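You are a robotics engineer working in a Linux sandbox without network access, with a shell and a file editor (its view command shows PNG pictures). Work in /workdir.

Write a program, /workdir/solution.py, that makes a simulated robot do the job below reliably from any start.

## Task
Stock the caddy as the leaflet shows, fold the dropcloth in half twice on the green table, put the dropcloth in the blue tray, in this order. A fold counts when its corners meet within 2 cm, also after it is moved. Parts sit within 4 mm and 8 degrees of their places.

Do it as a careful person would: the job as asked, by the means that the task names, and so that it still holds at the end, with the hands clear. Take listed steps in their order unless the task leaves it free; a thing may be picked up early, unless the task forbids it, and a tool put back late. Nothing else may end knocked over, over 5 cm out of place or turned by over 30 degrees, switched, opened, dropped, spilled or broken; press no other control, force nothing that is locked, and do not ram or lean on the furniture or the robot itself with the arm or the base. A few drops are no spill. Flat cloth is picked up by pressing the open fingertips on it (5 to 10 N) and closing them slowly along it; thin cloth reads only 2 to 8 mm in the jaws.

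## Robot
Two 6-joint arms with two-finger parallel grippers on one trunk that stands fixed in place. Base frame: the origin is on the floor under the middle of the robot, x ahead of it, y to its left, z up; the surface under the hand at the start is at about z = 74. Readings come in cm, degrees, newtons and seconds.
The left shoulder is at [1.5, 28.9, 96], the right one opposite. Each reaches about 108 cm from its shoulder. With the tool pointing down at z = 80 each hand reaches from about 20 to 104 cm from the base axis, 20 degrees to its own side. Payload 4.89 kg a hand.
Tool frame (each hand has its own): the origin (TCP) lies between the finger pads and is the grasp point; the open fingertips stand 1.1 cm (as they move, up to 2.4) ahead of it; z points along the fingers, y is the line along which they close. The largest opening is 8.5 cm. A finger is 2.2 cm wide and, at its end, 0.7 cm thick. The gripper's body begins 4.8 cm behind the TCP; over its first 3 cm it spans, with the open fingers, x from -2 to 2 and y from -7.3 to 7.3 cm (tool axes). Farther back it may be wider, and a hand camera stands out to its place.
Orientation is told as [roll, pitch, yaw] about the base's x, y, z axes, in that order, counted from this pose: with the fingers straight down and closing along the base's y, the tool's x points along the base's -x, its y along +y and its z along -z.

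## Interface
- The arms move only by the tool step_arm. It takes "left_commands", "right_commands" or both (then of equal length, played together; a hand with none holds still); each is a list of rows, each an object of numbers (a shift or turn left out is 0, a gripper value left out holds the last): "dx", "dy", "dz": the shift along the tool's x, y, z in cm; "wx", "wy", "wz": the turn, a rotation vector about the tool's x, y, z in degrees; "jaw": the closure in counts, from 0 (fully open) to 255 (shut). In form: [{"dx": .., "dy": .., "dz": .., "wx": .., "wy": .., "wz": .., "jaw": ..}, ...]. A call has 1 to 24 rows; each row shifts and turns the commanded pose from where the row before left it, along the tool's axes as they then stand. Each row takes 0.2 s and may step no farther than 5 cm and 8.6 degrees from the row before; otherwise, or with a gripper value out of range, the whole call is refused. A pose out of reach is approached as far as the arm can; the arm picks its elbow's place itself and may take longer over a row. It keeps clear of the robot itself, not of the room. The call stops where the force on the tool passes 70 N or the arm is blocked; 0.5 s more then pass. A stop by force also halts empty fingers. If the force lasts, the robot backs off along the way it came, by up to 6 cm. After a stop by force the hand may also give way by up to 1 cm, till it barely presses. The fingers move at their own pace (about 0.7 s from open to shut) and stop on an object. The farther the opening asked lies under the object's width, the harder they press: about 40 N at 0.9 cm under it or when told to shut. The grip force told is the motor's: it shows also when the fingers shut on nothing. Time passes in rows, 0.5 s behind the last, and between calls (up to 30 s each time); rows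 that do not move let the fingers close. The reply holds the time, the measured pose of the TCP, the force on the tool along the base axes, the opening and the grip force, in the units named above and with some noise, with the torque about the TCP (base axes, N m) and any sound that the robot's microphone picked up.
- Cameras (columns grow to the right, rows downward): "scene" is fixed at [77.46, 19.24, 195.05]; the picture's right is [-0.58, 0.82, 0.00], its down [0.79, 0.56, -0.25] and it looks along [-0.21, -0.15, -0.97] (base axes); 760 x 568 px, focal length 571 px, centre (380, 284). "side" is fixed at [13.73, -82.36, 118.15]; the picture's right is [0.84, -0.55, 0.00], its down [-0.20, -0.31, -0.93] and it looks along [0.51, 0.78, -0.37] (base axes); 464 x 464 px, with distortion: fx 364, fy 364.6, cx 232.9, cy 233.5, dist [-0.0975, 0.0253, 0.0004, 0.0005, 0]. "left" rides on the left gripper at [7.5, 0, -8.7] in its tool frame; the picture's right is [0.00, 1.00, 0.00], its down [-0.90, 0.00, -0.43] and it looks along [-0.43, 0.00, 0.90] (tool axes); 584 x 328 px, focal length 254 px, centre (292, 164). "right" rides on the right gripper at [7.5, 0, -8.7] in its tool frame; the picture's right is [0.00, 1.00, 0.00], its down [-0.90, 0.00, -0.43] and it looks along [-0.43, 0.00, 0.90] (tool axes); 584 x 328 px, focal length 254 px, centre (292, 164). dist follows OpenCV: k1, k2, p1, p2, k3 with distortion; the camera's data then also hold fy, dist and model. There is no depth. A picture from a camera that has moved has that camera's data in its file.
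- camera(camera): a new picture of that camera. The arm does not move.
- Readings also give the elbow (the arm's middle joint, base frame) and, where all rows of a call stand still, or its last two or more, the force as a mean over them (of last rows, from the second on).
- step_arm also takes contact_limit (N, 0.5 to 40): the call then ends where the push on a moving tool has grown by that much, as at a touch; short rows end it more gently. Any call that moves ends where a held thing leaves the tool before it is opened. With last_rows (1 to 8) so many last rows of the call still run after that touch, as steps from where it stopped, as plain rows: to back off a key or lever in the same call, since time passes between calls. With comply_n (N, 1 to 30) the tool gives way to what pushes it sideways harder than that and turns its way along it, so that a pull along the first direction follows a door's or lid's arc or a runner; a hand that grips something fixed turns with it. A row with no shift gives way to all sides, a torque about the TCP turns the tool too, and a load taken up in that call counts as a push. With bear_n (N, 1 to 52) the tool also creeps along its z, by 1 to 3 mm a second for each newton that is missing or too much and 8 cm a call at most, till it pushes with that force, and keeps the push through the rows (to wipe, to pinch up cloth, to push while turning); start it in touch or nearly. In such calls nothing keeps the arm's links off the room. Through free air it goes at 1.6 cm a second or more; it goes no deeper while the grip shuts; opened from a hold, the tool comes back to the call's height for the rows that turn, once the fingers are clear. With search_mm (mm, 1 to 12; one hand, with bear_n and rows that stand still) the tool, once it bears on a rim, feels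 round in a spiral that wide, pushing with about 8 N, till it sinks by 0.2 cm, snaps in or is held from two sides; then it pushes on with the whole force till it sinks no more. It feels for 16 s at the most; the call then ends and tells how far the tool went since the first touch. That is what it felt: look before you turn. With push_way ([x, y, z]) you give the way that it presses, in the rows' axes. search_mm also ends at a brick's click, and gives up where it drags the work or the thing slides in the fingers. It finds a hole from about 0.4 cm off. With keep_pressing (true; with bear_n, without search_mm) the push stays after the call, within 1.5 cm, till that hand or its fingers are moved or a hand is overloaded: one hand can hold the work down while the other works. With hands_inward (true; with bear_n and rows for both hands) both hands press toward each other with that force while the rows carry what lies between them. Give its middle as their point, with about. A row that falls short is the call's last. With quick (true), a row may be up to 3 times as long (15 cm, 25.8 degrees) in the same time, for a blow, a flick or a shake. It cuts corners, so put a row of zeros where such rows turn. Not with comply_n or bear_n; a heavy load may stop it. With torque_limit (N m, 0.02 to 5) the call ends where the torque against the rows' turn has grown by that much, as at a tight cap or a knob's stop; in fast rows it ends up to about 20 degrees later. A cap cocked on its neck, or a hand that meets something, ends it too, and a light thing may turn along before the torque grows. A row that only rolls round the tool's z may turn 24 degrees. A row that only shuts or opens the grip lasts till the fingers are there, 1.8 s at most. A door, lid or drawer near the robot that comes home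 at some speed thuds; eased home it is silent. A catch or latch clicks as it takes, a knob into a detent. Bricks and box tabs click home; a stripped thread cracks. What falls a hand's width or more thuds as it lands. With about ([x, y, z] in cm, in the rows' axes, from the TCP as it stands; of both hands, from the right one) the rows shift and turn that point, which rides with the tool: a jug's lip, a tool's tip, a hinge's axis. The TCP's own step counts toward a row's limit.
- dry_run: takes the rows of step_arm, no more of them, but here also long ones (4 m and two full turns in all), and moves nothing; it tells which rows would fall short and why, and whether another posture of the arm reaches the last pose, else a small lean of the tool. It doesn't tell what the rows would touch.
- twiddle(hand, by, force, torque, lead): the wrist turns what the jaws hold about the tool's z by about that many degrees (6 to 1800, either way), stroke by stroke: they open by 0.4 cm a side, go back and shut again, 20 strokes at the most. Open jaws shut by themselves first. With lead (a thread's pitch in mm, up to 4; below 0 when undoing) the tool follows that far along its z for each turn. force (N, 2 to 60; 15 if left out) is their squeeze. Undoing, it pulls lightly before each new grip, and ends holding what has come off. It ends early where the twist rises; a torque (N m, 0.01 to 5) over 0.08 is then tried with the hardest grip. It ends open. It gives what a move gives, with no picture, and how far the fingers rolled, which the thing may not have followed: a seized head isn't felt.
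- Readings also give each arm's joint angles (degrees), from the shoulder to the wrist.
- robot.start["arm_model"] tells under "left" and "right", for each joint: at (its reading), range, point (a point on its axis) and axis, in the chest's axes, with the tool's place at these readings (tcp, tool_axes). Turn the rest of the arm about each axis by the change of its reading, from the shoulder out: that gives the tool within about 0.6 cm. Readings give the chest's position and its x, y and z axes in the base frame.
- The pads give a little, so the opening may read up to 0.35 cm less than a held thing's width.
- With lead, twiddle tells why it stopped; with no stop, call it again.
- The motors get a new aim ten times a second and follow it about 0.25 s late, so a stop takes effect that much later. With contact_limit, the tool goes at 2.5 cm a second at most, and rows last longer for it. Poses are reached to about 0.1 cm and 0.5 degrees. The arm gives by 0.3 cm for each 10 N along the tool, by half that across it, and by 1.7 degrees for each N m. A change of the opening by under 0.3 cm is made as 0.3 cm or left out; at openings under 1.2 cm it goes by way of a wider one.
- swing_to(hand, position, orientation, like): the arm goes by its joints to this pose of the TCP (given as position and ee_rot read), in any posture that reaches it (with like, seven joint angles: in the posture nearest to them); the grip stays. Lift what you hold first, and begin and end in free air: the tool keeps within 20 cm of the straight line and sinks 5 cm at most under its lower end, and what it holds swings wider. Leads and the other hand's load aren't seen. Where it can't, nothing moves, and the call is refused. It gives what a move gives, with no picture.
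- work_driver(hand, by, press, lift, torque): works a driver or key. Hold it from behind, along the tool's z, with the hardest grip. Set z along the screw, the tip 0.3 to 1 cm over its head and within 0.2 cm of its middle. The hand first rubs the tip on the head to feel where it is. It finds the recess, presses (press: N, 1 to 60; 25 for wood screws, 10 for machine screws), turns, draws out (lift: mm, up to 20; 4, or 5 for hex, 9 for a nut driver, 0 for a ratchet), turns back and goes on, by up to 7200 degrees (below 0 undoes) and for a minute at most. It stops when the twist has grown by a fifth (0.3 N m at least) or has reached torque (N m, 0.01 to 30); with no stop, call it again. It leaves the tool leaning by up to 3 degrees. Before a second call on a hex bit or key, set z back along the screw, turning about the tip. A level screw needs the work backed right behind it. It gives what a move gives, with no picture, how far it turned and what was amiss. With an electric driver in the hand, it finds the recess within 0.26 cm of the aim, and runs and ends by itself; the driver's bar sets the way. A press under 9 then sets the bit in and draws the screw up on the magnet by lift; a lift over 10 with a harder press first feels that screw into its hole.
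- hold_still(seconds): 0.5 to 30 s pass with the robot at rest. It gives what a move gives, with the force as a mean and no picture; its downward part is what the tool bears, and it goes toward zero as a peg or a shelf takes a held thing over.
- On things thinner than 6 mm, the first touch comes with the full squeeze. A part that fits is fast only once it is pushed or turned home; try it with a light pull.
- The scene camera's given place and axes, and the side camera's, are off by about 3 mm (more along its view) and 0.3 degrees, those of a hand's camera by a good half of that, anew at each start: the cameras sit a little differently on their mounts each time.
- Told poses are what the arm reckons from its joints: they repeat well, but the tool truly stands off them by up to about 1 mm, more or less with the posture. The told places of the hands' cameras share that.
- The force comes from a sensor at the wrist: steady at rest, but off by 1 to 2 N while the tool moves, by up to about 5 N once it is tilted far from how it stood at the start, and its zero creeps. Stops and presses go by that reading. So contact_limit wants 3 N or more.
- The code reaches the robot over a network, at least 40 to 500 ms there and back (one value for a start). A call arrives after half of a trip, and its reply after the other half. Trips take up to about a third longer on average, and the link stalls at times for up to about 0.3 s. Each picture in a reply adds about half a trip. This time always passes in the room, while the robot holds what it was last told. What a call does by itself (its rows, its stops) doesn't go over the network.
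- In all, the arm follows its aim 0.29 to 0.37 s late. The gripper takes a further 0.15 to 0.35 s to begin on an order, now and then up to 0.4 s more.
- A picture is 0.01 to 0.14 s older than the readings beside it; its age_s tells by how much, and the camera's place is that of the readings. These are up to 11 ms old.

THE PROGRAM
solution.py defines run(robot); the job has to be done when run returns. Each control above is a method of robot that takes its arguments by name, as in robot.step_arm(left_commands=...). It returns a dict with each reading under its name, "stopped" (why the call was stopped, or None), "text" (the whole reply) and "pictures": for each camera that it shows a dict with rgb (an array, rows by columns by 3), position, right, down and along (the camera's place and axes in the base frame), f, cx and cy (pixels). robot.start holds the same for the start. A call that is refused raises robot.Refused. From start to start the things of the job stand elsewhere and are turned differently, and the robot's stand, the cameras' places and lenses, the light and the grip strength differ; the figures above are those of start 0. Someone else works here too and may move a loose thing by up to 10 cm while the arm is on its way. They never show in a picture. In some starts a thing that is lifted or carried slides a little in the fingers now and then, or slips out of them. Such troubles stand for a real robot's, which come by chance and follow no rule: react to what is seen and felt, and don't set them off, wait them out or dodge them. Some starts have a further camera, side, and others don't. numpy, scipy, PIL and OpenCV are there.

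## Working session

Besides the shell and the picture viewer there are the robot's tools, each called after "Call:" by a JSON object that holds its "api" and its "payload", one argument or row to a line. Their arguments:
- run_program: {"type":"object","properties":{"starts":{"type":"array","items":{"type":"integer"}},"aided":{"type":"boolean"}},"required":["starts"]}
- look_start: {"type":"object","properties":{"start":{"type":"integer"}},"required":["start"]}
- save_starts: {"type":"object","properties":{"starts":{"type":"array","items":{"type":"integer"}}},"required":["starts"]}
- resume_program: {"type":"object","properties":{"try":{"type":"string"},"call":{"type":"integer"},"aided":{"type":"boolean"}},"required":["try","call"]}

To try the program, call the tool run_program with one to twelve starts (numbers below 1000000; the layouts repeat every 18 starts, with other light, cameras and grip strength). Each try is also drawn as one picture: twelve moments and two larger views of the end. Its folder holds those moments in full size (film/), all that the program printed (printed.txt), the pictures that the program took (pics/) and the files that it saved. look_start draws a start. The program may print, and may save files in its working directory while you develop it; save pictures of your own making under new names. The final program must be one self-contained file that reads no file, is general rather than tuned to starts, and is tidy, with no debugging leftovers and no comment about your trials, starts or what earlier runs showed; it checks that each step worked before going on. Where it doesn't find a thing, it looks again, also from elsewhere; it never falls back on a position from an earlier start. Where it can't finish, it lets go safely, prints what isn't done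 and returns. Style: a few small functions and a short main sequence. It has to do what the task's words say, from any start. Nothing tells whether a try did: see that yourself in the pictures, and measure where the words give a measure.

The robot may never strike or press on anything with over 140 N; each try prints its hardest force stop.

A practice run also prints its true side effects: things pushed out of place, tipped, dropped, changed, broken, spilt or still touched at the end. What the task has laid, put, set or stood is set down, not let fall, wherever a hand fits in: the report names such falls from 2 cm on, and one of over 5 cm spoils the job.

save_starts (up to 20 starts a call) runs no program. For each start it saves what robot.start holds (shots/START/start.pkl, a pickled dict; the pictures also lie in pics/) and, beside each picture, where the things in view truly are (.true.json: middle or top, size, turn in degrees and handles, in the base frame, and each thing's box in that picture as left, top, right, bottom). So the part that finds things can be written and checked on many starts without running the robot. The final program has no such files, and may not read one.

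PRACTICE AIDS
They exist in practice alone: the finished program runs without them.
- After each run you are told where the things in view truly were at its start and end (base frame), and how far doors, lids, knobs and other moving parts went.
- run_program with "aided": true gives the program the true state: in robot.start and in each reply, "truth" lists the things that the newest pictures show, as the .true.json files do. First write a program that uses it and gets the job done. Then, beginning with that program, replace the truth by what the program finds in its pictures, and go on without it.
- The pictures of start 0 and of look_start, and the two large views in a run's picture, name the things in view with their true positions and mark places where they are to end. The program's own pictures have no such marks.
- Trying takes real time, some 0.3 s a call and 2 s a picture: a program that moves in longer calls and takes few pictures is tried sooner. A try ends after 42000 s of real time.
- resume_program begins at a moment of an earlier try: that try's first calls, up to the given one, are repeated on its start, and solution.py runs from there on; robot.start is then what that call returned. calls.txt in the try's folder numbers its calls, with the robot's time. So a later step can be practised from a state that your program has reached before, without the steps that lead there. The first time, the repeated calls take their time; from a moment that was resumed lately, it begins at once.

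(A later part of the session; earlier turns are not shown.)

```bash
cd /workdir; cat src/p1_core.py; cat src/p5_sheet.py; cat src/p9_main.py
```

```text
"""Stock the paint caddy, fold the dropcloth twice and lay it in the blue tray.

Lengths are in cm, angles in degrees and forces in N. Places are in the base frame.
"""
from collections import namedtuple
from itertools import islice, product

import cv2
import numpy as np
from scipy.spatial.transform import Rotation

HANDS = LEFT, RIGHT = "left", "right"
SIDE, OTHER = {LEFT: 1, RIGHT: -1}, {LEFT: RIGHT, RIGHT: LEFT}
SHOULDER = {LEFT: np.array([6.0, 42.0]), RIGHT: np.array([6.0, -42.0])}
TABLE = 74.0
CAMERA_MOUNT = np.array([7.5, 0.0, -8.8])


class Setback(Exception):
    """A step did not work out; it may be tried again."""


class Unfinished(Exception):
    """A step of the job could not be done."""


# ---------------------------------------------------------------- geometry

Pose = namedtuple("Pose", "place axes")
Solid = namedtuple("Solid", "xy yaw half radius bottom top lean", defaults=[0])


def vec(*values):
    return np.hstack(values).astype(float)


def norm(vectors):
    return np.linalg.norm(vectors, axis=-1)


def unit(vectors):
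    return vectors / np.maximum(norm(vectors), 1e-9)[..., None]


def wrap(angle, period=360):
    return (angle + period / 2) % period - period / 2


def heading(direction):
    return np.degrees(np.arctan2(direction[1], direction[0]))


def toward(angle):
    return vec(np.cos(np.radians(angle)), np.sin(np.radians(angle)))


def turn(rotation_vector):
    return Rotation.from_rotvec(rotation_vector, degrees=True).as_matrix()


def spin(yaw):
    return turn([0, 0, yaw])


def tool_axes(yaw=0, pitch=0, roll=0):
    """Axes of a tool that points down at zero angles."""
    return spin(yaw) @ turn([0, pitch, 0]) @ turn([roll, 0, 0]) @ np.diag([-1.0, 1.0, -1.0])


def turn_between(axes, other):
    return Rotation.from_matrix(axes.T @ other).as_rotvec(degrees=True)


def compose(outer, inner):
    return Pose(outer.place + outer.axes @ inner.place, outer.axes @ inner.axes)


def relative(origin, pose):
    return Pose(origin.axes.T @ (pose.place - origin.place), origin.axes.T @ pose.axes)


def shifted(pose, shift):
    return Pose(pose.place + shift, pose.axes)


def at_height(pose, z):
    return Pose(vec(pose.place[:2], z), pose.axes)


def between(start, end, share):
    return Pose(start.place + (end.place - start.place) * share,
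                start.axes @ turn(turn_between(start.axes, end.axes) * share))


def spread_out(pose, points):
    """Points given in a pose's own frame, in the base frame."""
    return pose.place + points @ pose.axes.T


def placed(points, xy, yaw, z=0.0):
    return points @ spin(yaw).T + vec(xy, z)


def gap(points, solids):
    """Distance from each point to the nearest upright rounded box, negative inside one."""
    nearest = np.full(points.shape[:-1], 99.0)
    for solid in solids:
        offset = points[..., :2] - solid.xy - (points[..., 2:] - solid.bottom) * (solid.lean, 0)
        beyond = np.abs(offset @ spin(solid.yaw)[:2, :2]) - solid.half
        side = norm(np.maximum(beyond, 0)) + np.minimum(beyond.max(-1), 0) - solid.radius
        height = np.maximum(points[..., 2] - solid.top, solid.bottom - points[..., 2])
        nearest = np.minimum(nearest, np.maximum(side, height))
    return nearest


def ring(radius, z, x=0.0, y=0.0, count=48):
    """A level circle as edge pieces, each a point and its neighbour along the edge."""
    angle = np.linspace(0, 2 * np.pi, count, endpoint=False)[:, None] + [0, 0.01]
    return np.stack([x + radius * np.cos(angle), y + radius * np.sin(angle), z + 0 * angle], -1)


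def line(start, end, spacing=0.4):
    """A straight edge as edge pieces."""
    start, end = vec(*start), vec(*end)
    count = max(2, round(norm(end - start) / spacing))
    share = np.linspace(0, 1, count + 2)[1:-1, None] + [0, 0.001]
    return start + share[..., None] * (end - start)


def frame(half_x, half_y, z, x=0.0, y=0.0):
    """A level rectangle as edge pieces."""
    corners = [(x + i * half_x, y + j * half_y, z) for i, j in ((1, 1), (-1, 1), (-1, -1), (1, -1))]
    return np.concatenate([line(corners[k - 1], corners[k]) for k in range(4)])


# ---------------------------------------------------------------- the gripper's shape

def fingertip(width):
    """How far the fingertips stand ahead of the TCP at this opening."""
    return float(np.interp(width, [0, 1.8, 3.1, 4.5, 5.8, 7.2, 8.5], [2.47, 2.47, 2.38, 2.24, 1.97, 1.6, 1.13]))


def finger_sections(width):
    """Corners of cross-sections through both fingers, in the tool frame."""
    tip, inner, knuckle = fingertip(width), width / 2, 6.3 + 0.14 * width
    sections = [(tip, 1.1, inner, inner + 0.75), (tip - 0.7, 1.1, inner, inner + 1.35),
                (tip - 2.2, 1.1, inner, inner + 1.35), (tip - 3.8, 1.1, inner, inner + 1.35),
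                (tip - 4.7, 1.9, inner, inner + 3.1), (-4.8, 1.9, 0.7, (inner + 3.1 + knuckle) / 2),
                (-6.7, 1.9, 0, knuckle), (-9.6, 1.9, 0, knuckle)]
    return np.array([[[(x, side * y, z) for x in (-half, half) for y in (near, far)]
                      for z, half, near, far in sections] for side in (-1, 1)])


def hand_points(width):
    """Points on the outside of the gripper, its camera and the wrist, in the tool frame."""
    corners = finger_sections(width).reshape(-1, 4, 3)
    fingers = [(corners[:, i] + corners[:, j]) / 2 for i in range(4) for j in range(i, 4)]
    wrist = [ring(4.3, z, count=12)[:, 0] for z in (-8, -12, -16, -20, -25, -30)]
    camera = list(product((-5.3, 6, 8, 10), (-2.2, 0, 2.2), (-8, -12)))
    return np.concatenate(fingers + wrist + [camera])


def forearm_room(hand, tool, solids):
    """How far the forearm's end keeps from the solids; it comes down low when the tool leans outward."""
    wrist = tool.place - 24.2 * tool.axes[:, 2]
    out = wrist[:2] - SHOULDER[hand]
    across = vec(toward(heading(out) + SIDE[hand] * np.degrees(np.arcsin(min(1, 13.4 / norm(out)))) + 90), 0)
    joint = wrist - 10 * unit(np.cross(tool.axes[:, 2], across))
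    return gap(joint + across * SIDE[hand] * vec(-4, 1, 6, 11, 16)[:, None], solids).min() - 8


# ---------------------------------------------------------------- moving

def row_between(start, end):
    step = vec(relative(start, end).place, turn_between(start.axes, end.axes))
    return dict(zip(("dx", "dy", "dz", "wx", "wy", "wz"), step.tolist()))


def jaw_counts(width):
    return int(np.clip(round((8.52 - width) / 0.0334), 0, 255))


class Arms:
    """Both arms, with the poses they were last told and their latest readings."""

    def __init__(self, robot):
        self.robot, self.reading = robot, robot.start
        self.aim = {hand: self.pose(hand) for hand in (LEFT, RIGHT)}
        self.camera_error = {hand: np.zeros(6) for hand in (LEFT, RIGHT)}

    def pose(self, hand):
        return Pose(vec(*self.reading[hand + "_position"]), tool_axes(*self.reading[hand + "_ee_rot"][::-1]))

    def width(self, hand):
        return self.reading[hand + "_grip_width"]

    def squeeze(self, hand):
        return self.reading[hand + "_grip_force"]

    def force(self, hand):
        return vec(*self.reading[hand + "_ft_force"])

    def look(self, hand):
        data = self.robot.camera(camera=hand)["pictures"][hand]
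        return Picture(data, self.pose(hand), self.width(hand)).correct(self.camera_error[hand])

    def reaches(self, ways):
        """Whether the hands can pass through their lists of poses."""
        rows = {hand + "_commands": [row_between(*pair) for pair in zip([self.aim[hand]] + way, way)]
                for hand, way in ways.items()}
        try:
            return "short" not in self.robot.dry_run(**rows)["text"]
        except self.robot.Refused:
            return False

    def send(self, rows, **options):
        self.reading = self.robot.step_arm(**{hand + "_commands": rows[hand] for hand in rows}, **options)
        note(self.reading, rows, options)

    def follow(self, ways, step=4.5, width=None, **options):
        """Move the hands together through their lists of poses; tells whether they got to the end."""
        if not self.reaches(ways):
            raise Setback("a pose is out of reach")
        tracks = {hand: [self.aim[hand]] for hand in ways}
        for leg, stride in enumerate(np.broadcast_to(step, len(next(iter(ways.values()))))):
            ends = {hand: (tracks[hand][-1], way[leg]) for hand, way in ways.items()}
            count = 1 + int(max(max(norm(b.place - a.place) / stride, norm(turn_between(a.axes, b.axes)) / 8)
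                                for a, b in ends.values()))
            for hand in ways:
                tracks[hand] += [between(*ends[hand], (k + 1) / count) for k in range(count)]
        for first in range(1, len(next(iter(tracks.values()))), 24):
            pieces = {hand: [self.aim[hand]] + track[first:first + 24] for hand, track in tracks.items()}
            jaw = {} if width is None else {"jaw": jaw_counts(width)}
            self.send({hand: [row_between(*pair) | jaw for pair in zip(piece, piece[1:])]
                       for hand, piece in pieces.items()}, **options)
            if not all([self.arrived(hand, piece[-1]) for hand, piece in pieces.items()]):
                return False
        return True

    def arrived(self, hand, aim):
        """Bring the hand's aim up to date after a call, and tell whether the hand got there."""
        pose = self.pose(hand)
        miss = max(norm(pose.place - aim.place), norm(turn_between(pose.axes, aim.axes)) / 4)
        failed = bool(self.reading["stopped"]) or miss > 1.2
        self.aim[hand] = pose if failed or (miss > 0.2 and norm(self.force(hand)) < 2.5) else aim
        return not failed

    def go(self, ways, **options):
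        """Like follow, for moves that nothing should stop."""
        if not self.follow(ways, **options):
            raise Setback(self.reading["stopped"] or "a move fell short")

    def move(self, hand, *poses, **options):
        self.go({hand: list(poses)}, **options)

    def feel(self, hand, *poses, limit=6, step=0.45):
        """Move slowly and stop at a touch; tells whether the way was free."""
        return self.follow({hand: list(poses)}, step=step, contact_limit=limit)

    def grip(self, hands, width):
        self.send({hand: [{"jaw": jaw_counts(width)}] for hand in hands})

    def view(self, hand, eye, yaw=0, pitch=15, width=None):
        """A picture from eye, or from as near to it as the arm reaches."""
        for lean, back in ((0, 0), (12, 0), (24, 2), (24, 8), (36, 14)):
            axes = tool_axes(yaw, pitch - lean)
            pose = Pose(vec(*eye) - (back, 0, 0) - axes @ CAMERA_MOUNT, axes)
            if self.reaches({hand: [pose]}):
                self.move(hand, pose, width=width)
                break
        return self.look(hand)



# ---------------------------------------------------------------- seeing the cloth and the tray

CELL = 0.2
CLOTH_LENGTH, CLOTH_WIDTH = 50.0, 35.0
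Tip = namedtuple("Tip", "xy inward quality flaw")
Sheet = namedtuple("Sheet", "outline area middle tips whole")


def corners_of(solid):
    half = solid.half + solid.radius
    return np.array([placed(vec(half * signs, z), solid.xy + ((z - solid.bottom) * solid.lean, 0), solid.yaw)
                     for signs in product((-1, 1), repeat=2) for z in (solid.bottom, solid.top)])


def cloth_evidence(picture, grid):
    """Positive where the picture shows cloth, negative where it shows something else, NaN where it shows nothing.

    The cloth is more orange than the table, except where it is overexposed.
    """
    image = cv2.GaussianBlur(picture.rgb, (0, 0), 0.8)
    colours = sample(image, picture.pixels(grid))
    warmth, exposure = tint(colours)[..., :2] @ (1, -0.5), colours[..., 0] / max(np.percentile(image[..., 0], 99.5), 222)
    seen = picture.shows(grid) & (colours[..., 0] > 22)
    plain = warmth[seen & (exposure < 0.95)]
    if len(plain) < 500:
        return np.full(warmth.shape, np.nan)
    table = np.percentile(plain[plain > np.percentile(plain, 40) - 0.2], 10)
    limit = table + np.interp(exposure, (0.8, 0.93, 0.97), (0.155, 0.115, 0))
    return np.where(seen, warmth - limit, np.nan)


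def largest_patch(mask, grid):
    """The outline of the largest patch of a mask on a level grid, in even steps of CELL; None if there is none."""
    def border(image):
        return max(cv2.findContours(image, cv2.RETR_EXTERNAL, cv2.CHAIN_APPROX_NONE)[0], key=cv2.contourArea, default=None)

    contour = border(cv2.morphologyEx(mask.astype(np.uint8), cv2.MORPH_OPEN, np.ones((3, 3), np.uint8)))
    if contour is None or cv2.contourArea(contour) * CELL ** 2 < 25:
        return None
    patch = cv2.fillPoly(np.zeros(mask.shape, np.uint8), [contour], 1)
    contour = border(cv2.morphologyEx(patch, cv2.MORPH_CLOSE, cv2.getStructuringElement(cv2.MORPH_ELLIPSE, (15, 15))))
    points = grid[contour[:, 0, 1], contour[:, 0, 0], :2]
    points = sum(np.roll(points, k, 0) for k in (-1, 0, 1)) / 3
    along = np.cumsum(norm(points - np.roll(points, 1, 0)))
    steps = np.arange(0, along[-1], CELL)
    return np.stack([np.interp(steps, along, values, period=along[-1]) for values in points.T], -1)


def fit_corner(outline, index):
    """Where the straight legs on both sides of an outline's point cross, and how far they are from a flat corner."""
    legs = [outline[(index + side * np.arange(7, 40)) % len(outline)] for side in (-1, 1)]
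    normals = np.array([np.linalg.svd(leg - leg.mean(0))[2][1] for leg in legs])
    levels = [leg @ normal for leg, normal in zip(legs, normals)]
    crossing = np.linalg.lstsq(normals, np.mean(levels, axis=1))[0]
    return crossing, max(np.ptp(levels, axis=1).max() / 2, norm(outline - crossing).min() - 0.2, 3 * abs(normals[0] @ normals[1]))


def find_tips(outline):
    """The points where an outline comes to a tip; the quality tells how much each is like a true corner."""
    def legs(length):
        return [(np.roll(outline, side * round(length / CELL), 0) - outline) @ (1, 1j) for side in (-1, 1)]

    def angles(length):
        ahead, behind = legs(length)
        return np.degrees(np.angle(behind / ahead)) % 360

    blunt = angles(1.6) + angles(3.5)
    likeness = np.mean([np.exp(-((angles(length) - 93) / 22) ** 2) for length in (1.6, 3.5, 7, 12)], axis=0)
    halfway = np.degrees(np.angle(legs(5)[0])) + angles(5) / 2
    tips = []
    for index in np.argsort(blunt)[:(blunt < 290).sum()]:
        if all(norm(outline[index] - tip.xy) > 4 for tip in tips):
            corner, flaw = fit_corner(outline, index)
            tips.append(Tip(corner if flaw < 0.6 else outline[index], toward(halfway[index]), likeness[index], flaw))
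    return tips


def straight_run(outline, start, side, most=54):
    """How far an outline runs straight on from one of its points: the point where that ends."""
    points = np.roll(outline[::side], -norm(outline[::side] - start).argmin(), 0)
    for count in range(min(len(points) // 2, round(most / CELL)), 10, -3):
        if np.abs((points[:count] - start) @ toward(heading(points[count] - start) + 90)).max() < 1:
            break
    return points[count]


def find_hem(sheet):
    """The left and right corner of a short edge that lies flat and single on the robot's side of the cloth, or None."""
    for left, right in product([tip.xy for tip in sheet.tips if tip.flaw < 0.9], repeat=2):
        inward = toward(heading(left - right) - 90)
        if abs(norm(left - right) - CLOTH_WIDTH) < 1.6 and inward[0] > 0.8 and norm(straight_run(sheet.outline, left, 1) - right) < 3.5:
            runs = [(straight_run(sheet.outline, corner, side) - corner) @ inward for corner, side in ((left, -1), (right, 1))]
            note("hem", left, right, runs)
            if min(runs) > 24 and sheet.area > 1200:
                return np.array([left, right])
    return None


def see_cloth(pictures, bench):
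    """The cloth's outline on the table, or None."""
    grid = level_grid(bench.corner + (33.5, 75), (33, 47), TABLE + 0.2, CELL)
    for picture in pictures:
        for solid in bench.furniture()[1:] + [bench.stocked_caddy()]:
            picture.hide(corners_of(solid._replace(radius=0.7)))
    evidence = np.fmin.reduce([cloth_evidence(picture, grid) for picture in pictures])
    outline = largest_patch(evidence > 0, grid)
    if outline is None:
        return None
    shape = cv2.moments(outline.astype(np.float32))
    unseen = cv2.dilate(np.isnan(evidence).astype(np.uint8), np.ones((5, 5), np.uint8))
    hidden = outline[unseen[tuple(np.round((outline - grid[0, 0, :2]) / CELL).astype(int).T)] > 0]
    tips = [tip for tip in find_tips(outline) if not (norm(hidden - tip.xy) < 1.5).any()]
    return Sheet(outline, shape["m00"], vec(shape["m10"], shape["m01"]) / shape["m00"], tips, len(hidden) * CELL < 4)


def blueness(picture, grid):
    """How much bluer than the table the picture is on a grid, NaN where it shows nothing."""
    colours = sample(cv2.GaussianBlur(picture.rgb, (0, 0), 0.8), picture.pixels(grid)) + 4
    blue = np.where(picture.shows(grid), np.log(colours[..., 2] / colours[..., 1]), np.nan)
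    return blue - np.nanpercentile(blue, 15)


def see_tray(pictures, bench):
    """The blue tray as far as it is seen, with its long side along its own x; None if it is not seen."""
    grid = level_grid(bench.corner + (35, 98), (33, 28), TABLE + 4, CELL)
    outline = largest_patch(np.fmin.reduce([blueness(picture, grid) for picture in pictures]) > 0.16, grid)
    if outline is None:
        return None
    middle, size, yaw = cv2.minAreaRect(outline.astype(np.float32))
    return Solid(vec(*middle), wrap(yaw + 90 * (size[1] > size[0]), 180), np.sort(size)[::-1] / 2 - 2, 2, TABLE, TABLE + 4)


def fit_rectangle(outline):
    """The corners, anticlockwise, of the four straight edges that best follow an outline, and its worst misfit."""
    corners = cv2.boxPoints(cv2.minAreaRect(outline.astype(np.float32))).astype(float)
    for _ in range(2):
        sides = np.roll(corners, -1, 0) - corners
        offsets = (outline[:, None] - corners) @ (1, 1j) / (unit(sides) @ (1, 1j))
        nearest, lines = np.abs(offsets.imag).argmin(1), []
        for k in range(4):
            points = outline[nearest == k].astype(np.float32)
            if len(points) < 10:
                return corners, 99.0
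            dx, dy, x, y = cv2.fitLine(points, cv2.DIST_HUBER, 0.3, 0.01, 0.01)[:, 0]
            lines.append((-dy, dx, dy * x - dx * y))
        crossings = np.cross(np.roll(lines, 1, 0), lines)
        corners = crossings[:, :2] / crossings[:, 2:]
    return corners, max(np.abs(offsets.imag).min(1).max(), 0.7 * norm(outline[:, None] - corners).min(0).max())

# ---------------------------------------------------------------- the job

def run(robot):
    arms = Arms(robot)
    arms.move(LEFT, Pose(vec(45, 45, 108), tool_axes()))
    bench = study_bench(arms)
    stock_caddy(arms, bench)
```

```bash
cd /workdir; cat xc.py x2.py dev.py build.py; cat t45.py t60.py t61.py
```

```text
import traceback
V=dict(pics=('taut','shaken'))
def begin(robot):
    if 'left_position' not in robot.start: robot.start=robot.hold_still(seconds=0.5)
    return Arms(robot)
def truth(arms,tag=''):
    for t in getattr(arms,'truth',None) or []:
        if t['name']=='dropcloth':
            c=np.array(t['own_corners']); note('CLOTH',tag,c.tolist(),t['lies_open'],t['top_z'],'sides',norm(c-np.roll(c,-1,0)),'diag',norm(c[:2]-c[2:])); return c
def peek(arms,hands,tag,n=2):
    if tag in V['pics']:
        for h in list(hands)[:n]: arms.look(h)
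        truth(arms,tag)
    return ''
def score(arms,done):
    V['pics']=('taut','shaken')
    c=truth(arms,'state')
    if c is None or not done: return ''
    D=norm(c[:,None]-c); A=D.max(); np.fill_diagonal(D,99); e=D.min(1).max() if done==1 else A
    _bi.print('F%d %.1f'%(done,e),end='; '); return 'ERR%d %.2f'%(done,e)
def with_pics(f):
    def g(*a): V['pics']=('over','pinched','hung'); return f(*a)
    return g
fold_lengthwise,fold_across,put_in_tray=map(with_pics,(fold_lengthwise,fold_across,put_in_tray))
def print(*a): note('PRINT',*a); _bi.print(str(a[0])[:44],end='; ')
BUDGET=135*60
class Late(Exception): pass
_choose=choose
def choose(arms,bench,plans):
    V['kind']=k=plans.__name__
    if _tm.time()-_T0>BUDGET+(15*60 if k in('folding_plans','carrying_plans','spreading_plans') else 0): raise Late()
    p=_choose(arms,bench,plans)
    if p: _bi.print(k[0],end='')
    return p
def run(robot):
    arms=begin(robot)
    try:
        arms.move(LEFT, Pose(vec(45, 45, 108), tool_axes()))
        bench=study_bench(arms)
        try: stock_caddy(arms,bench)
        except Unfinished as e: print(e)
        note('STOCKED',[p.seated for p in bench.parts])
        stow_cloth(arms,bench); score(arms,3); _bi.print('DONE',end='; '); note('DONE')
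        if _tm.time()-_T0<BUDGET-15*60:
            try: open_out(arms,bench,look_at_cloth(arms,bench),True)
            except Setback as e: print(e); put_down(arms,bench)
            stow_cloth(arms,bench); score(arms,3); _bi.print('DONE2')
    except Late: _bi.print('late')
    except Exception as e: note('EXC',traceback.format_exc()); _bi.print('EXC',repr(e)[:90])

# dev hooks
import pickle as _pk, time as _tm, sys as _sys, builtins as _bi
np.set_printoptions(precision=2,suppress=True,linewidth=200)
_LOG=open('log.txt','w',buffering=1); _T0=_tm.time(); _N=[0]
def _f(x):
    if isinstance(x,(float,np.floating)): return f'{x:.2f}'
    if isinstance(x,(list,tuple)): return '('+' '.join(map(_f,x))+')'
    return str(x)
def _who():
    f=_sys._getframe(2); n=[]
    while f and len(n)<2:
        c=f.f_code.co_name
        if c not in('send','follow','go','move','feel','grip','look','view','_look','<listcomp>','rise'): n.append(c)
        f=f.f_back
    return n[0]
def note(*a):
    if isinstance(a[0],dict) and 'stopped' in a[0]:
        r=a[0]
        for h in a[1]: _bi.print('  >',_who(),h[0],len(a[1][h]),r[h+'_position'],r[h+'_ee_rot'],'F',r[h+'_ft_force'],'w',r[h+'_grip_width'],r[h+'_grip_force'],'t',r['time_s'],round(_tm.time()-_T0),(r['stopped'] or '')[:110],file=_LOG)
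    else: _bi.print(*map(_f,a),file=_LOG)
def print(*a): _bi.print(*a); note('PRINT',*a)
def _look(self,hand):
    r=self.robot.camera(camera=hand); d=r['pictures'][hand]; _N[0]+=1; tag=_who(); self.truth=r.get('truth')
    _pk.dump(dict(pic=d,truth=r.get('truth'),tcp=tuple(self.pose(hand)),w=self.width(hand),tag=tag,hand=hand,err=self.camera_error[hand]),open(f'snap{_N[0]:03d}_{tag}.pkl','wb'))
    note('  snap',_N[0],tag,hand[0])
    return Picture(d,self.pose(hand),self.width(hand)).correct(self.camera_error[hand])
Arms.look=_look
_reaches=Arms.reaches
def _r(self,ways):
    ok=_reaches(self,ways)
    if not ok: note('  unreachable',[(h[0],[p.place for p in w]) for h,w in ways.items()])
    return ok
Arms.reaches=_r
import sys,glob,re
src=''.join(open(f).read() for f in sorted(glob.glob('/workdir/src/p*.py')))
if 'final' in sys.argv: src=re.sub(r'^ *note\(.*\n','',src,flags=re.M)
else:
    src+=open('/workdir/dev.py').read()
    for f in sys.argv[1:]: src+='\n'+open(f).read()
open('/workdir/solution.py','w').write(src); compile(src,'s','exec'); print(src.count('\n'),'lines')
exec(open('dv.py').read())
import sys
# usage: ncols zoom run:snap ...  full frames
ims=[]; z=float(sys.argv[2])
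for a in sys.argv[3:]:
    run,ns=a.split(':')
    for n in ns.split(','):
        f=glob.glob(f'runs/{run}*/snap{int(n):03d}*.pkl')[0]; d=pickle.load(open(f,'rb')); im=bgr(d); p=P(d)
        im=(255*(im/255)**0.75).astype(np.uint8); im=cv2.resize(im,None,fx=z,fy=z,interpolation=cv2.INTER_AREA if z<1 else cv2.INTER_CUBIC)
        for t in thing(d,'dropcloth'):
            for u,v in p.pixels(np.array(t['own_corners'])): cv2.circle(im,(int(u*z),int(v*z)),3,(255,0,255),1)
        cv2.putText(im,'%s %s %s %s w%.2f'%(run[-3:],n,d['tag'],d['hand'][0],d['w']),(4,14),0,0.5,(255,255,255)); ims.append(im)
n=int(sys.argv[1])
while len(ims)%n: ims.append(ims[0]*0)
cv2.imwrite('v/a.png',np.vstack([np.hstack(ims[i:i+n]) for i in range(0,len(ims),n)]))
exec(open('dv.py').read())
import sys
ims=[]
for a in sys.argv[2:]:
    run,ns=a.split(':')
    for n in ns.split(','):
        f=glob.glob(f'runs/{run}*/snap{int(n):03d}*.pkl')[0]; d=pickle.load(open(f,'rb')); im=bgr(d)[120:250,192:392]
        im=(255*(im/255)**0.45).astype(np.uint8); im=cv2.resize(im,None,fx=2.4,fy=2.4,interpolation=cv2.INTER_CUBIC)
        cv2.putText(im,'%s %s %s w%.2f'%(run[-3:],n,d['hand'][0],d['w']),(4,14),0,0.5,(255,255,255)); ims.append(im)
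n=int(sys.argv[1])
while len(ims)%n: ims.append(ims[0]*0)
cv2.imwrite('v/a.png',np.vstack([np.hstack(ims[i:i+n]) for i in range(0,len(ims),n)]))
import re,sys,glob,numpy as np
np.set_printoptions(precision=1,suppress=True,linewidth=200)
def cl(l): return np.array([list(map(float,m.split())) for m in re.findall(r'\(([-\d. ]+)\)',l)[:4]])
for f in sorted(sum([glob.glob(f'runs/{r}_start*/log.txt') for r in sys.argv[1:]],[])):
    L=open(f).read().split('\n'); st=None; C={}; sn=0; S={}
    for i,l in enumerate(L):
        if l.startswith('  snap'): sn=l.split()[1]
        if l.startswith('CLOTH '): C[l.split()[1]]=cl(l); S[l.split()[1]]=sn
        if l.startswith('STATE'):
            if st and 'ERR1' in l:
                o=np.argsort(c0[:,0]); n,fa=o[:2],o[2:]; n=n[np.argsort(-c0[n,1])]; fa=fa[np.argsort(-c0[fa,1])]
                h=C['hung']; e=C['state']; p=C['pinched']-c0
                print(f[5:17],l[-4:],'snaps',s0,S['pinched'],S['hung'],S['state'],'len',np.linalg.norm(c0[n]-c0[fa],axis=1),'drawn n',np.linalg.norm(p[n],axis=1),'f',np.linalg.norm(p[fa],axis=1),'| hung f-n L',h[fa[0]]-h[n[0]],'R',h[fa[1]]-h[n[1]],'| end L',e[fa[0]]-e[n[0]],'R',e[fa[1]]-e[n[1]])
            st=l.startswith('STATE 0 True'); c0=C.get('state'); s0=S.get('state')
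```

```bash
cd /workdir; python3 t61.py 027; python3 t45.py 4 0.8 027_start131:75,79,80,82 027_start134:69,73,74,76 027_start142:67,71,72,74 027_start130:112,116,117,119
```

```text
027_start126 0.94 snaps 79 83 84 86 len [44.2 43.1] drawn n [2.1 2. ] f [2.5 2.6] | hung f-n L [ 2.2  0.7 -0.4] R [0.5 1.  0.4] | end L [-0.2  0.6 -0.7] R [-0.1  0.7 -0.2]
027_start130 2.41 snaps 112 116 117 119 len [43.9 43.3] drawn n [2.3 1.9] f [2.2 2. ] | hung f-n L [ 3.2  0.2 -0.7] R [ 0.5 -1.  -0.4] | end L [ 1.9 -1.4 -0.5] R [ 0.  -0.2 -0.2]
027_start131 2.79 snaps 75 79 80 82 len [49.1 44.2] drawn n [5.2 2.1] f [2.9 2.8] | hung f-n L [ 0.8 -0.9 -1.7] R [ 2.9 -1.3  0.3] | end L [-2.4 -1.4 -0.2] R [ 0.1 -1.6 -0.2]
027_start132 0.71 snaps 63 67 68 70 len [46.  44.3] drawn n [2.  2.2] f [2.6 2.4] | hung f-n L [ 0.7 -0.4  0. ] R [1.1 0.1 0. ] | end L [-0.1  0.  -0.7] R [-0.1 -0.2 -0.2]
027_start132 0.46 snaps 89 93 94 96 len [44.3 43.4] drawn n [2. 2.] f [2.8 2.2] | hung f-n L [ 2.3 -1.1 -0.1] R [1.7 0.7 0.8] | end L [-0.1 -0.4 -0.1] R [ 0.4 -0.2 -0.1]
027_start133 1.72 snaps 88 92 93 95 len [44.2 49.9] drawn n [2.1 2.1] f [2.5 2.7] | hung f-n L [ 0.3 -0.1  0.1] R [1.7 0.7 0.2] | end L [ 0.4  0.  -0.2] R [-0.2  0.2 -1.7]
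027_start133 1.47 snaps 130 134 135 137 len [44.5 38.3] drawn n [2.  2.1] f [2.9 2.1] | hung f-n L [ 0.3  0.6 -0.1] R [3.  1.6 0.4] | end L [ 0.   0.4 -0.3] R [-0.4  1.  -1. ]
027_start134 3.54 snaps 69 73 74 76 len [43.3 42.7] drawn n [4.9 1.9] f [2.5 2.5] | hung f-n L [-0.4 -0.6 -1.9] R [ 1.5 -1.4  0.3] | end L [-3.1 -1.6 -0.6] R [ 0.2 -1.3  0.6]
027_start134 1.06 snaps 97 101 102 104 len [45.6 43. ] drawn n [2.1 2.1] f [2.6 2.4] | hung f-n L [ 0.1 -1.   0.1] R [ 0.3 -0.9 -0.2] | end L [ 0.  -0.8 -0.1] R [-0.3 -1.  -0.2]
027_start137 0.73 snaps 77 81 82 84 len [42.8 44.2] drawn n [2.2 2.1] f [2.5 2.7] | hung f-n L [ 0.4 -1.6  0.5] R [ 2.2 -0.6  0.1] | end L [-0.1 -0.5 -0.5] R [-0.1 -0.7 -0.2]
027_start138 0.86 snaps 64 68 69 71 len [45.7 44.1] drawn n [2. 2.] f [2.  2.4] | hung f-n L [ 1.1 -0.7 -0.5] R [ 1.7 -0.5  0.1] | end L [-0.5 -0.7  0. ] R [-0.1 -0.8 -0.2]
027_start142 3.73 snaps 67 71 72 74 len [50.  43.9] drawn n [4.9 2.6] f [1.5 2.5] | hung f-n L [-0.4 -3.4 -1.8] R [ 1.7 -2.3  0. ] | end L [-2.2 -3.   0.2] R [-0.1 -2.4 -0.2]
027_start142 0.88 snaps 95 99 100 102 len [45.9 43.9] drawn n [2.  1.9] f [3.5 2.6] | hung f-n L [3.5 0.7 0.1] R [ 1.4  0.1 -0.2] | end L [ 0.2  0.3 -0.8] R [-0.3  0.  -0.2]
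027_start143 0.84 snaps 63 67 68 70 len [37.6 44.1] drawn n [2.  1.8] f [2.6 2.7] | hung f-n L [ 0.5 -0.4  0.4] R [ 0.6 -0.1  0.2] | end L [ 0.2 -0.6 -0.2] R [ 0.5 -0.6 -0.3]
```

View /workdir/v/a.png

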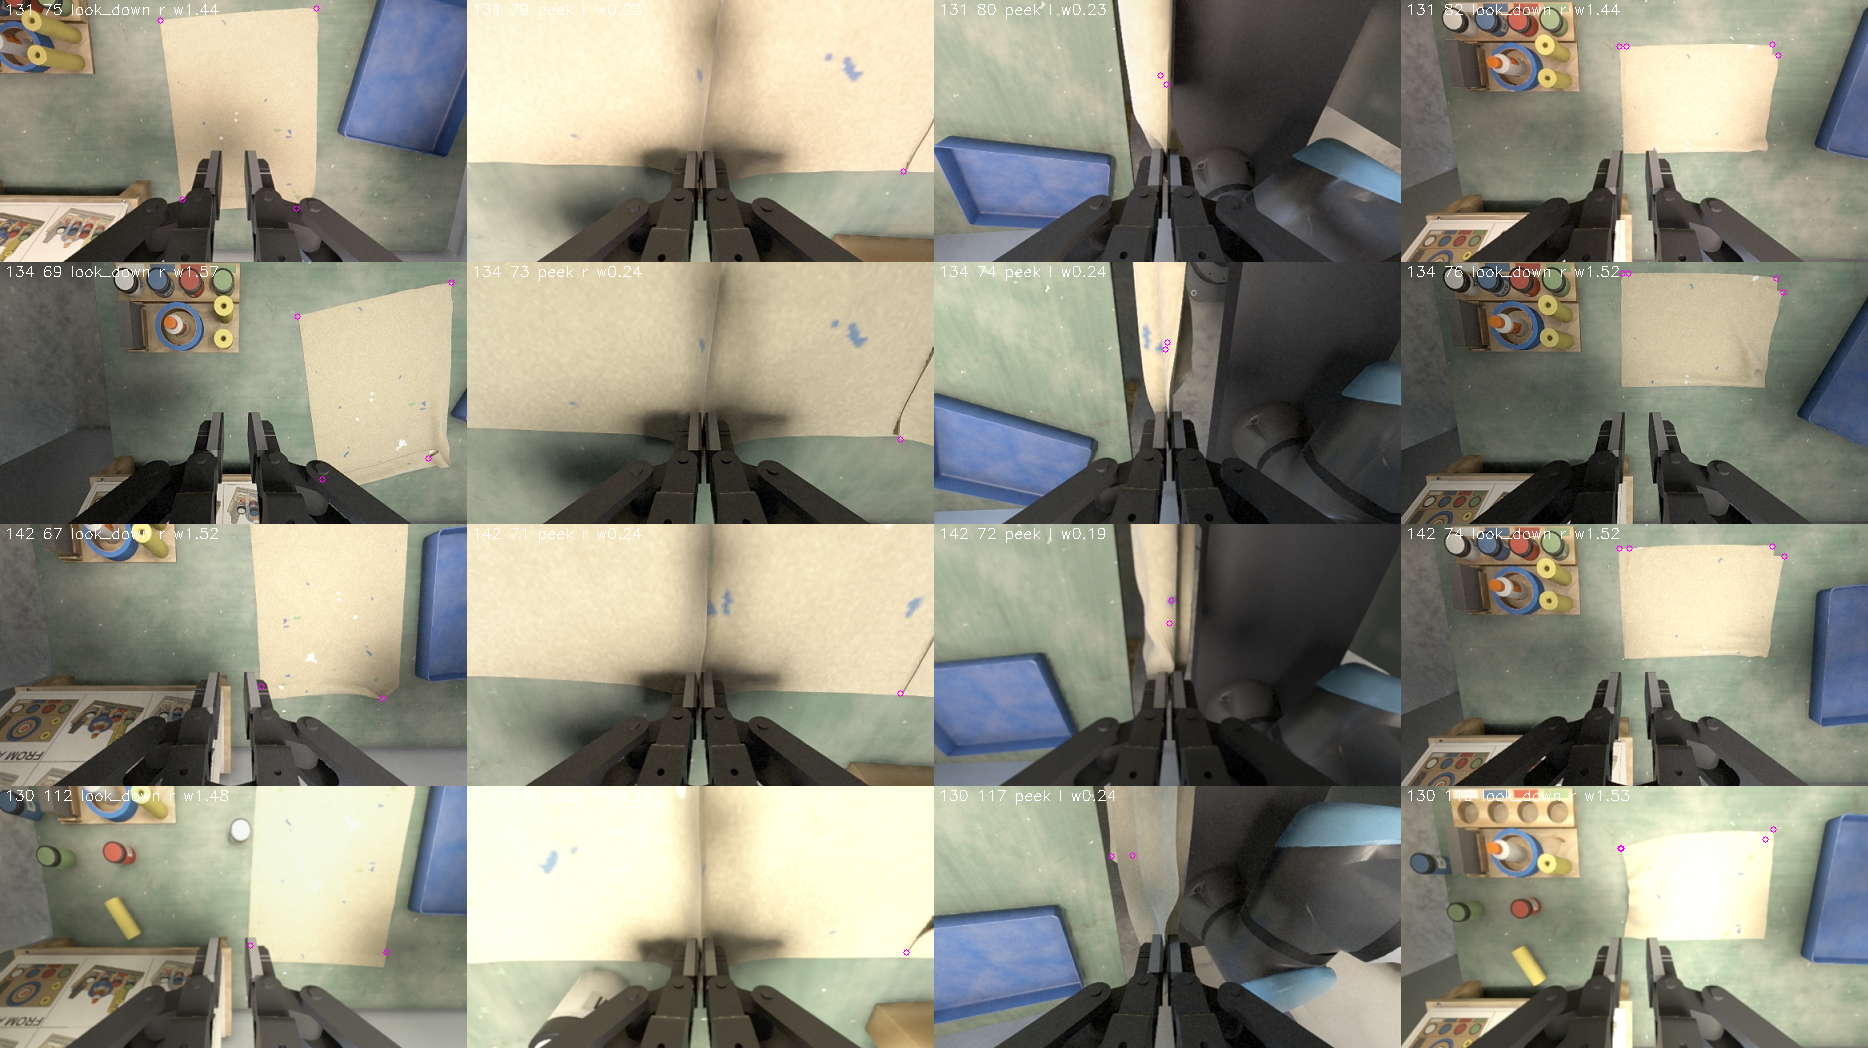

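```bash
cd /workdir; python3 t45.py 4 0.8 027_start131:76,78 027_start134:70,72 027_start142:68,70 027_start130:113,115 027_start132:64,66 027_start134:98,100 027_start142:96,98 027_start143:64,66; grep -n -A22 "STATE 0 True" runs/027_start131/log.txt | head -40 | cut -c1-220
```

```text
419:STATE 0 True 
420-PLAN folding_plans ([58.58 26.29] [61.23 -4.78]) 0 31.59 ([ 19.17  18.53 104.08] [ 19.   -12.76 103.97]) ([62.66 18.83 77.44] [ 62.66 -12.76  77.44]) (90.00 -90.00)
421-  > press_on l 19 [58.65, 26.09, 77.7] [0.1, 0.3, 95.1] F [0.0, 0.0, 0.3] w 5.02 0.1 t 528.6 3544 
422-  > press_on r 19 [61.35, -4.97, 77.67] [0.1, 0.0, -84.8] F [-0.3, 0.6, 1.4] w 5.05 0.0 t 528.6 3544 
423-  snap 76 peek l
424-  snap 77 peek r
425-CLOTH over ((82.80 25.10 74.10) (33.70 26.40 74.20) (36.30 -8.90 74.10) (80.40 -5.50 74.50)) 0.94 77.00 sides [49.12 35.4  44.23 30.7 ] diag [57.6  56.56]
426- 
427-  > press_on l 5 [58.56, 26.34, 76.3] [-0.1, -0.1, 95.1] F [-0.7, -0.6, 3.4] w 5.02 0.3 t 530.6 3555 
428-  > press_on r 5 [61.21, -4.77, 76.26] [0.1, 0.0, -85.3] F [0.0, 0.2, 3.3] w 5.09 0.1 t 530.6 3555 
429-  > play l 3 [58.57, 26.34, 76.28] [-0.1, -0.2, 95.1] F [-1.0, 0.2, 7.2] w 5.05 1.3 t 532.0 3565 
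430-  > play r 3 [61.23, -4.78, 76.23] [0.1, 0.0, -85.3] F [-0.7, -0.1, 8.0] w 5.09 0.6 t 532.0 3565 
431-  > play l 12 [58.63, 26.32, 76.65] [-0.1, -0.5, 95.0] F [1.0, 0.3, 7.3] w 0.27 10.3 t 541.7 3667 
432-  > play r 12 [61.27, -4.72, 76.59] [0.2, -0.4, -85.5] F [-0.5, 1.1, 7.9] w 0.42 4.4 t 541.7 3667 
433-  > take_hold l 3 [58.55, 26.32, 78.86] [0.1, -0.5, 95.0] F [-0.1, -0.6, -0.3] w 0.23 10.1 t 543.7 3693 
434-  > take_hold r 3 [61.18, -4.72, 78.76] [0.0, -0.4, -85.5] F [-0.4, 1.0, 1.1] w 0.23 27.2 t 543.7 3693 
435-  snap 78 peek l
436-  snap 79 peek r
437-CLOTH pinched ((81.70 27.80 74.10) (38.70 27.80 74.20) (38.00 -7.70 74.10) (77.60 -5.60 74.40)) 0.83 78.10 sides [43.   35.51 39.66 33.65] diag [56.3  51.27]
438-PINCH ((l [58.58 26.29] 94.88 0.23 10.10) (r [61.23 -4.78] -85.12 0.23 27.20)) False 
439-  > lead l 19 [19.05, 18.47, 104.09] [3.8, -7.1, 89.9] F [0.5, 0.2, -0.7] w 0.23 10.3 t 548.7 3752 
440-  > lead r 19 [18.92, -12.52, 104.01] [-0.2, -0.3, -90.1] F [-0.1, 1.0, 1.3] w 0.23 27.1 t 548.7 3752 
441-  snap 80 peek l
```

View /workdir/v/a.png

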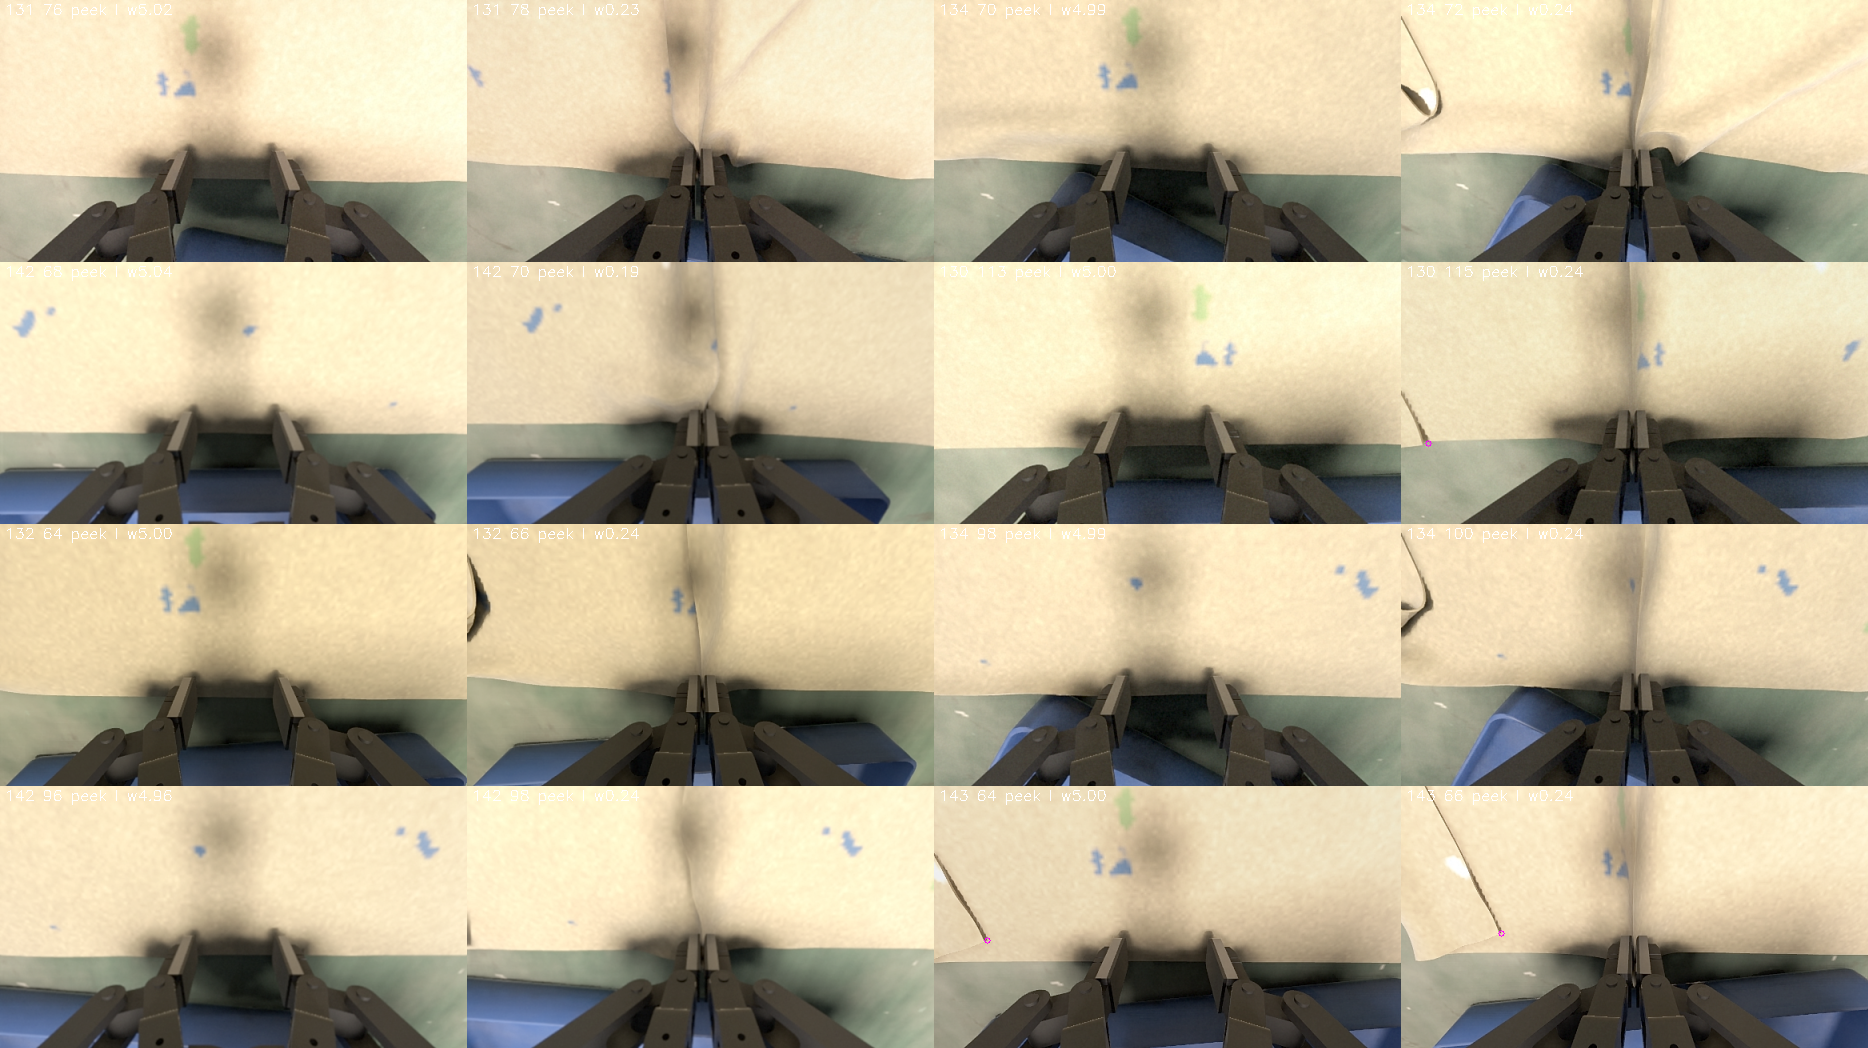

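```bash
cd /workdir; cat t59.py; python3 t59.py 026 027
```

```text
import re,sys,glob,numpy as np
def cl(l): return np.array([list(map(float,m.split())) for m in re.findall(r'\(([-\d. ]+)\)',l)[:4]])
for f in sorted(sum([glob.glob(f'runs/{r}_start*/log.txt') for r in sys.argv[1:]],[])):
    L=open(f).read().split('\n'); st=None
    for i,l in enumerate(L):
        if l.startswith('CLOTH state'): c=cl(l)
        if l.startswith('STATE'):
            if st=='p': print('   ->',l)
            st=l.startswith('STATE 0 True')
        if l.startswith('PINCH') and st is True:
            st='p'; near=c[np.argsort(c[:,0])[:2],:2]; near=near[np.argsort(-near[:,1])]; u=near[0]-near[1]; W=np.linalg.norm(u); u/=W; v=np.array([u[1],-u[0]])
            out=f[5:18]+' W %.1f'%W
            for k,m in enumerate(re.findall(r'\((\w) \[([^\]]*)\] (\S+) (\S+) ([\d.]+)\)',l)):
                p=np.array(list(map(float,m[1].split())))-near[k]; out+='  %s along %.2f in %.2f'%(m[0],p@v,abs(p@u))
            g=[re.search(r'F (\[.*?\]) w (\S+ \S+)',x).groups() for x in L[i-8:i] if re.match(r'  > play \w 1\d',x)]
            print(out,g,end='')
026_start108/ W 35.7  l along 24.96 in 2.07  r along 24.98 in 1.98 [('[0.8, -0.1, 7.0]', '0.48 4.1'), ('[1.9, 0.2, 6.0]', '0.48 3.4')]   -> STATE 1 False ERR1 1.10
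026_start109/ W 35.9  l along 25.20 in 2.11  r along 25.14 in 2.60 [('[-0.4, -1.1, 6.6]', '0.32 5.2'), ('[0.6, 1.3, 5.6]', '0.29 7.8')]   -> STATE 1 True ERR1 0.71
026_start117/ W 35.6  l along 24.85 in 1.64  r along 25.22 in 2.24 [('[-0.5, 0.2, 6.0]', '0.35 4.0'), ('[1.1, 1.0, 5.2]', '0.23 37.8')]   -> STATE 1 True ERR1 0.93
026_start120/ W 35.8  l along 25.23 in 2.45  r along 25.16 in 1.91 [('[-0.6, -0.3, 5.2]', '0.48 2.3'), ('[-1.3, 0.0, 13.5]', '0.64 23.5')]   -> STATE 1 False ERR1 5.04
026_start120/ W 35.6  l along 24.70 in 1.31  r along 25.21 in 2.42 [('[-1.9, 0.1, 11.0]', '0.72 16.7'), ('[2.0, 0.0, 8.4]', '0.24 28.6')]   -> STATE 1 False ERR1 4.86
027_start126/ W 35.1  l along 25.35 in 2.12  r along 25.24 in 2.12 [('[0.5, 0.4, 7.0]', '0.23 40.6'), ('[-1.4, 1.5, 3.7]', '0.23 40.8')]   -> STATE 1 True ERR1 0.94
027_start130/ W 34.6  l along 25.53 in 2.45  r along 25.02 in 1.98 [('[-2.8, 0.1, 9.6]', '0.24 34.7'), ('[2.1, 0.4, 5.9]', '0.24 34.4')]   -> STATE 1 False ERR1 2.41
027_start131/ W 35.4  l along 24.80 in 1.94  r along 25.17 in 2.28 [('[1.0, 0.3, 7.3]', '0.27 10.3'), ('[-0.5, 1.1, 7.9]', '0.42 4.4')]   -> STATE 1 False ERR1 2.79
027_start132/ W 35.3  l along 25.02 in 1.32  r along 25.34 in 2.09 [('[1.2, 0.0, 6.2]', '0.24 29.4'), ('[-0.1, -0.3, 5.7]', '0.52 4.3')]   -> STATE 1 True ERR1 0.71
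027_start132/ W 35.6  l along 25.20 in 1.94  r along 25.32 in 1.92 [('[0.3, -0.1, 6.0]', '0.24 29.0'), ('[0.5, 1.2, 7.3]', '0.6 4.2')]   -> STATE 1 True ERR1 0.46
027_start133/ W 34.8  l along 25.08 in 2.43  r along 24.96 in 1.69 [('[1.7, -0.3, 7.1]', '0.6 3.5'), ('[2.3, 0.3, 5.2]', '0.48 5.0')]   -> STATE 1 True ERR1 1.72
027_start133/ W 35.4  l along 25.13 in 2.58  r along 24.77 in 1.57 [('[1.0, -0.7, 6.4]', '0.23 41.3'), ('[0.9, -1.8, 9.9]', '0.16 42.2')]   -> STATE 1 True ERR1 1.47
027_start134/ W 35.0  l along 24.94 in 1.78  r along 25.05 in 2.32 [('[0.3, -0.7, 7.0]', '0.48 4.1'), ('[2.2, 1.2, 7.3]', '0.51 4.3')]   -> STATE 1 False ERR1 3.54
027_start134/ W 34.8  l along 25.06 in 1.99  r along 24.97 in 1.92 [('[1.2, -0.3, 6.7]', '0.24 40.7'), ('[0.7, 0.1, 4.9]', '0.19 41.0')]   -> STATE 1 True ERR1 1.06
027_start137/ W 35.3  l along 25.20 in 2.09  r along 25.20 in 1.98 [('[2.2, -0.1, 6.9]', '0.53 4.9'), ('[-0.2, -0.6, 5.8]', '0.31 3.8')]   -> STATE 1 True ERR1 0.73
027_start138/ W 34.9  l along 24.89 in 2.15  r along 25.10 in 2.24 [('[1.6, 0.0, 6.8]', '0.53 6.6'), ('[0.0, -0.8, 5.7]', '0.53 3.0')]   -> STATE 1 True ERR1 0.86
027_start142/ W 35.6  l along 25.08 in 2.12  r along 25.16 in 2.04 [('[1.2, -0.9, 6.1]', '0.19 44.0'), ('[2.2, 1.4, 5.4]', '0.24 44.0')]   -> STATE 1 False ERR1 3.73
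027_start142/ W 34.9  l along 24.92 in 1.35  r along 24.96 in 2.13 [('[0.7, -0.7, 7.8]', '0.24 44.0'), ('[1.3, 0.7, 5.2]', '0.24 43.9')]   -> STATE 1 True ERR1 0.88
027_start143/ W 35.5  l along 25.25 in 2.06  r along 25.07 in 2.10 [('[0.1, 0.6, 9.3]', '0.52 3.9'), ('[1.5, 1.1, 7.9]', '0.64 4.2')]   -> STATE 1 True ERR1 0.84
```

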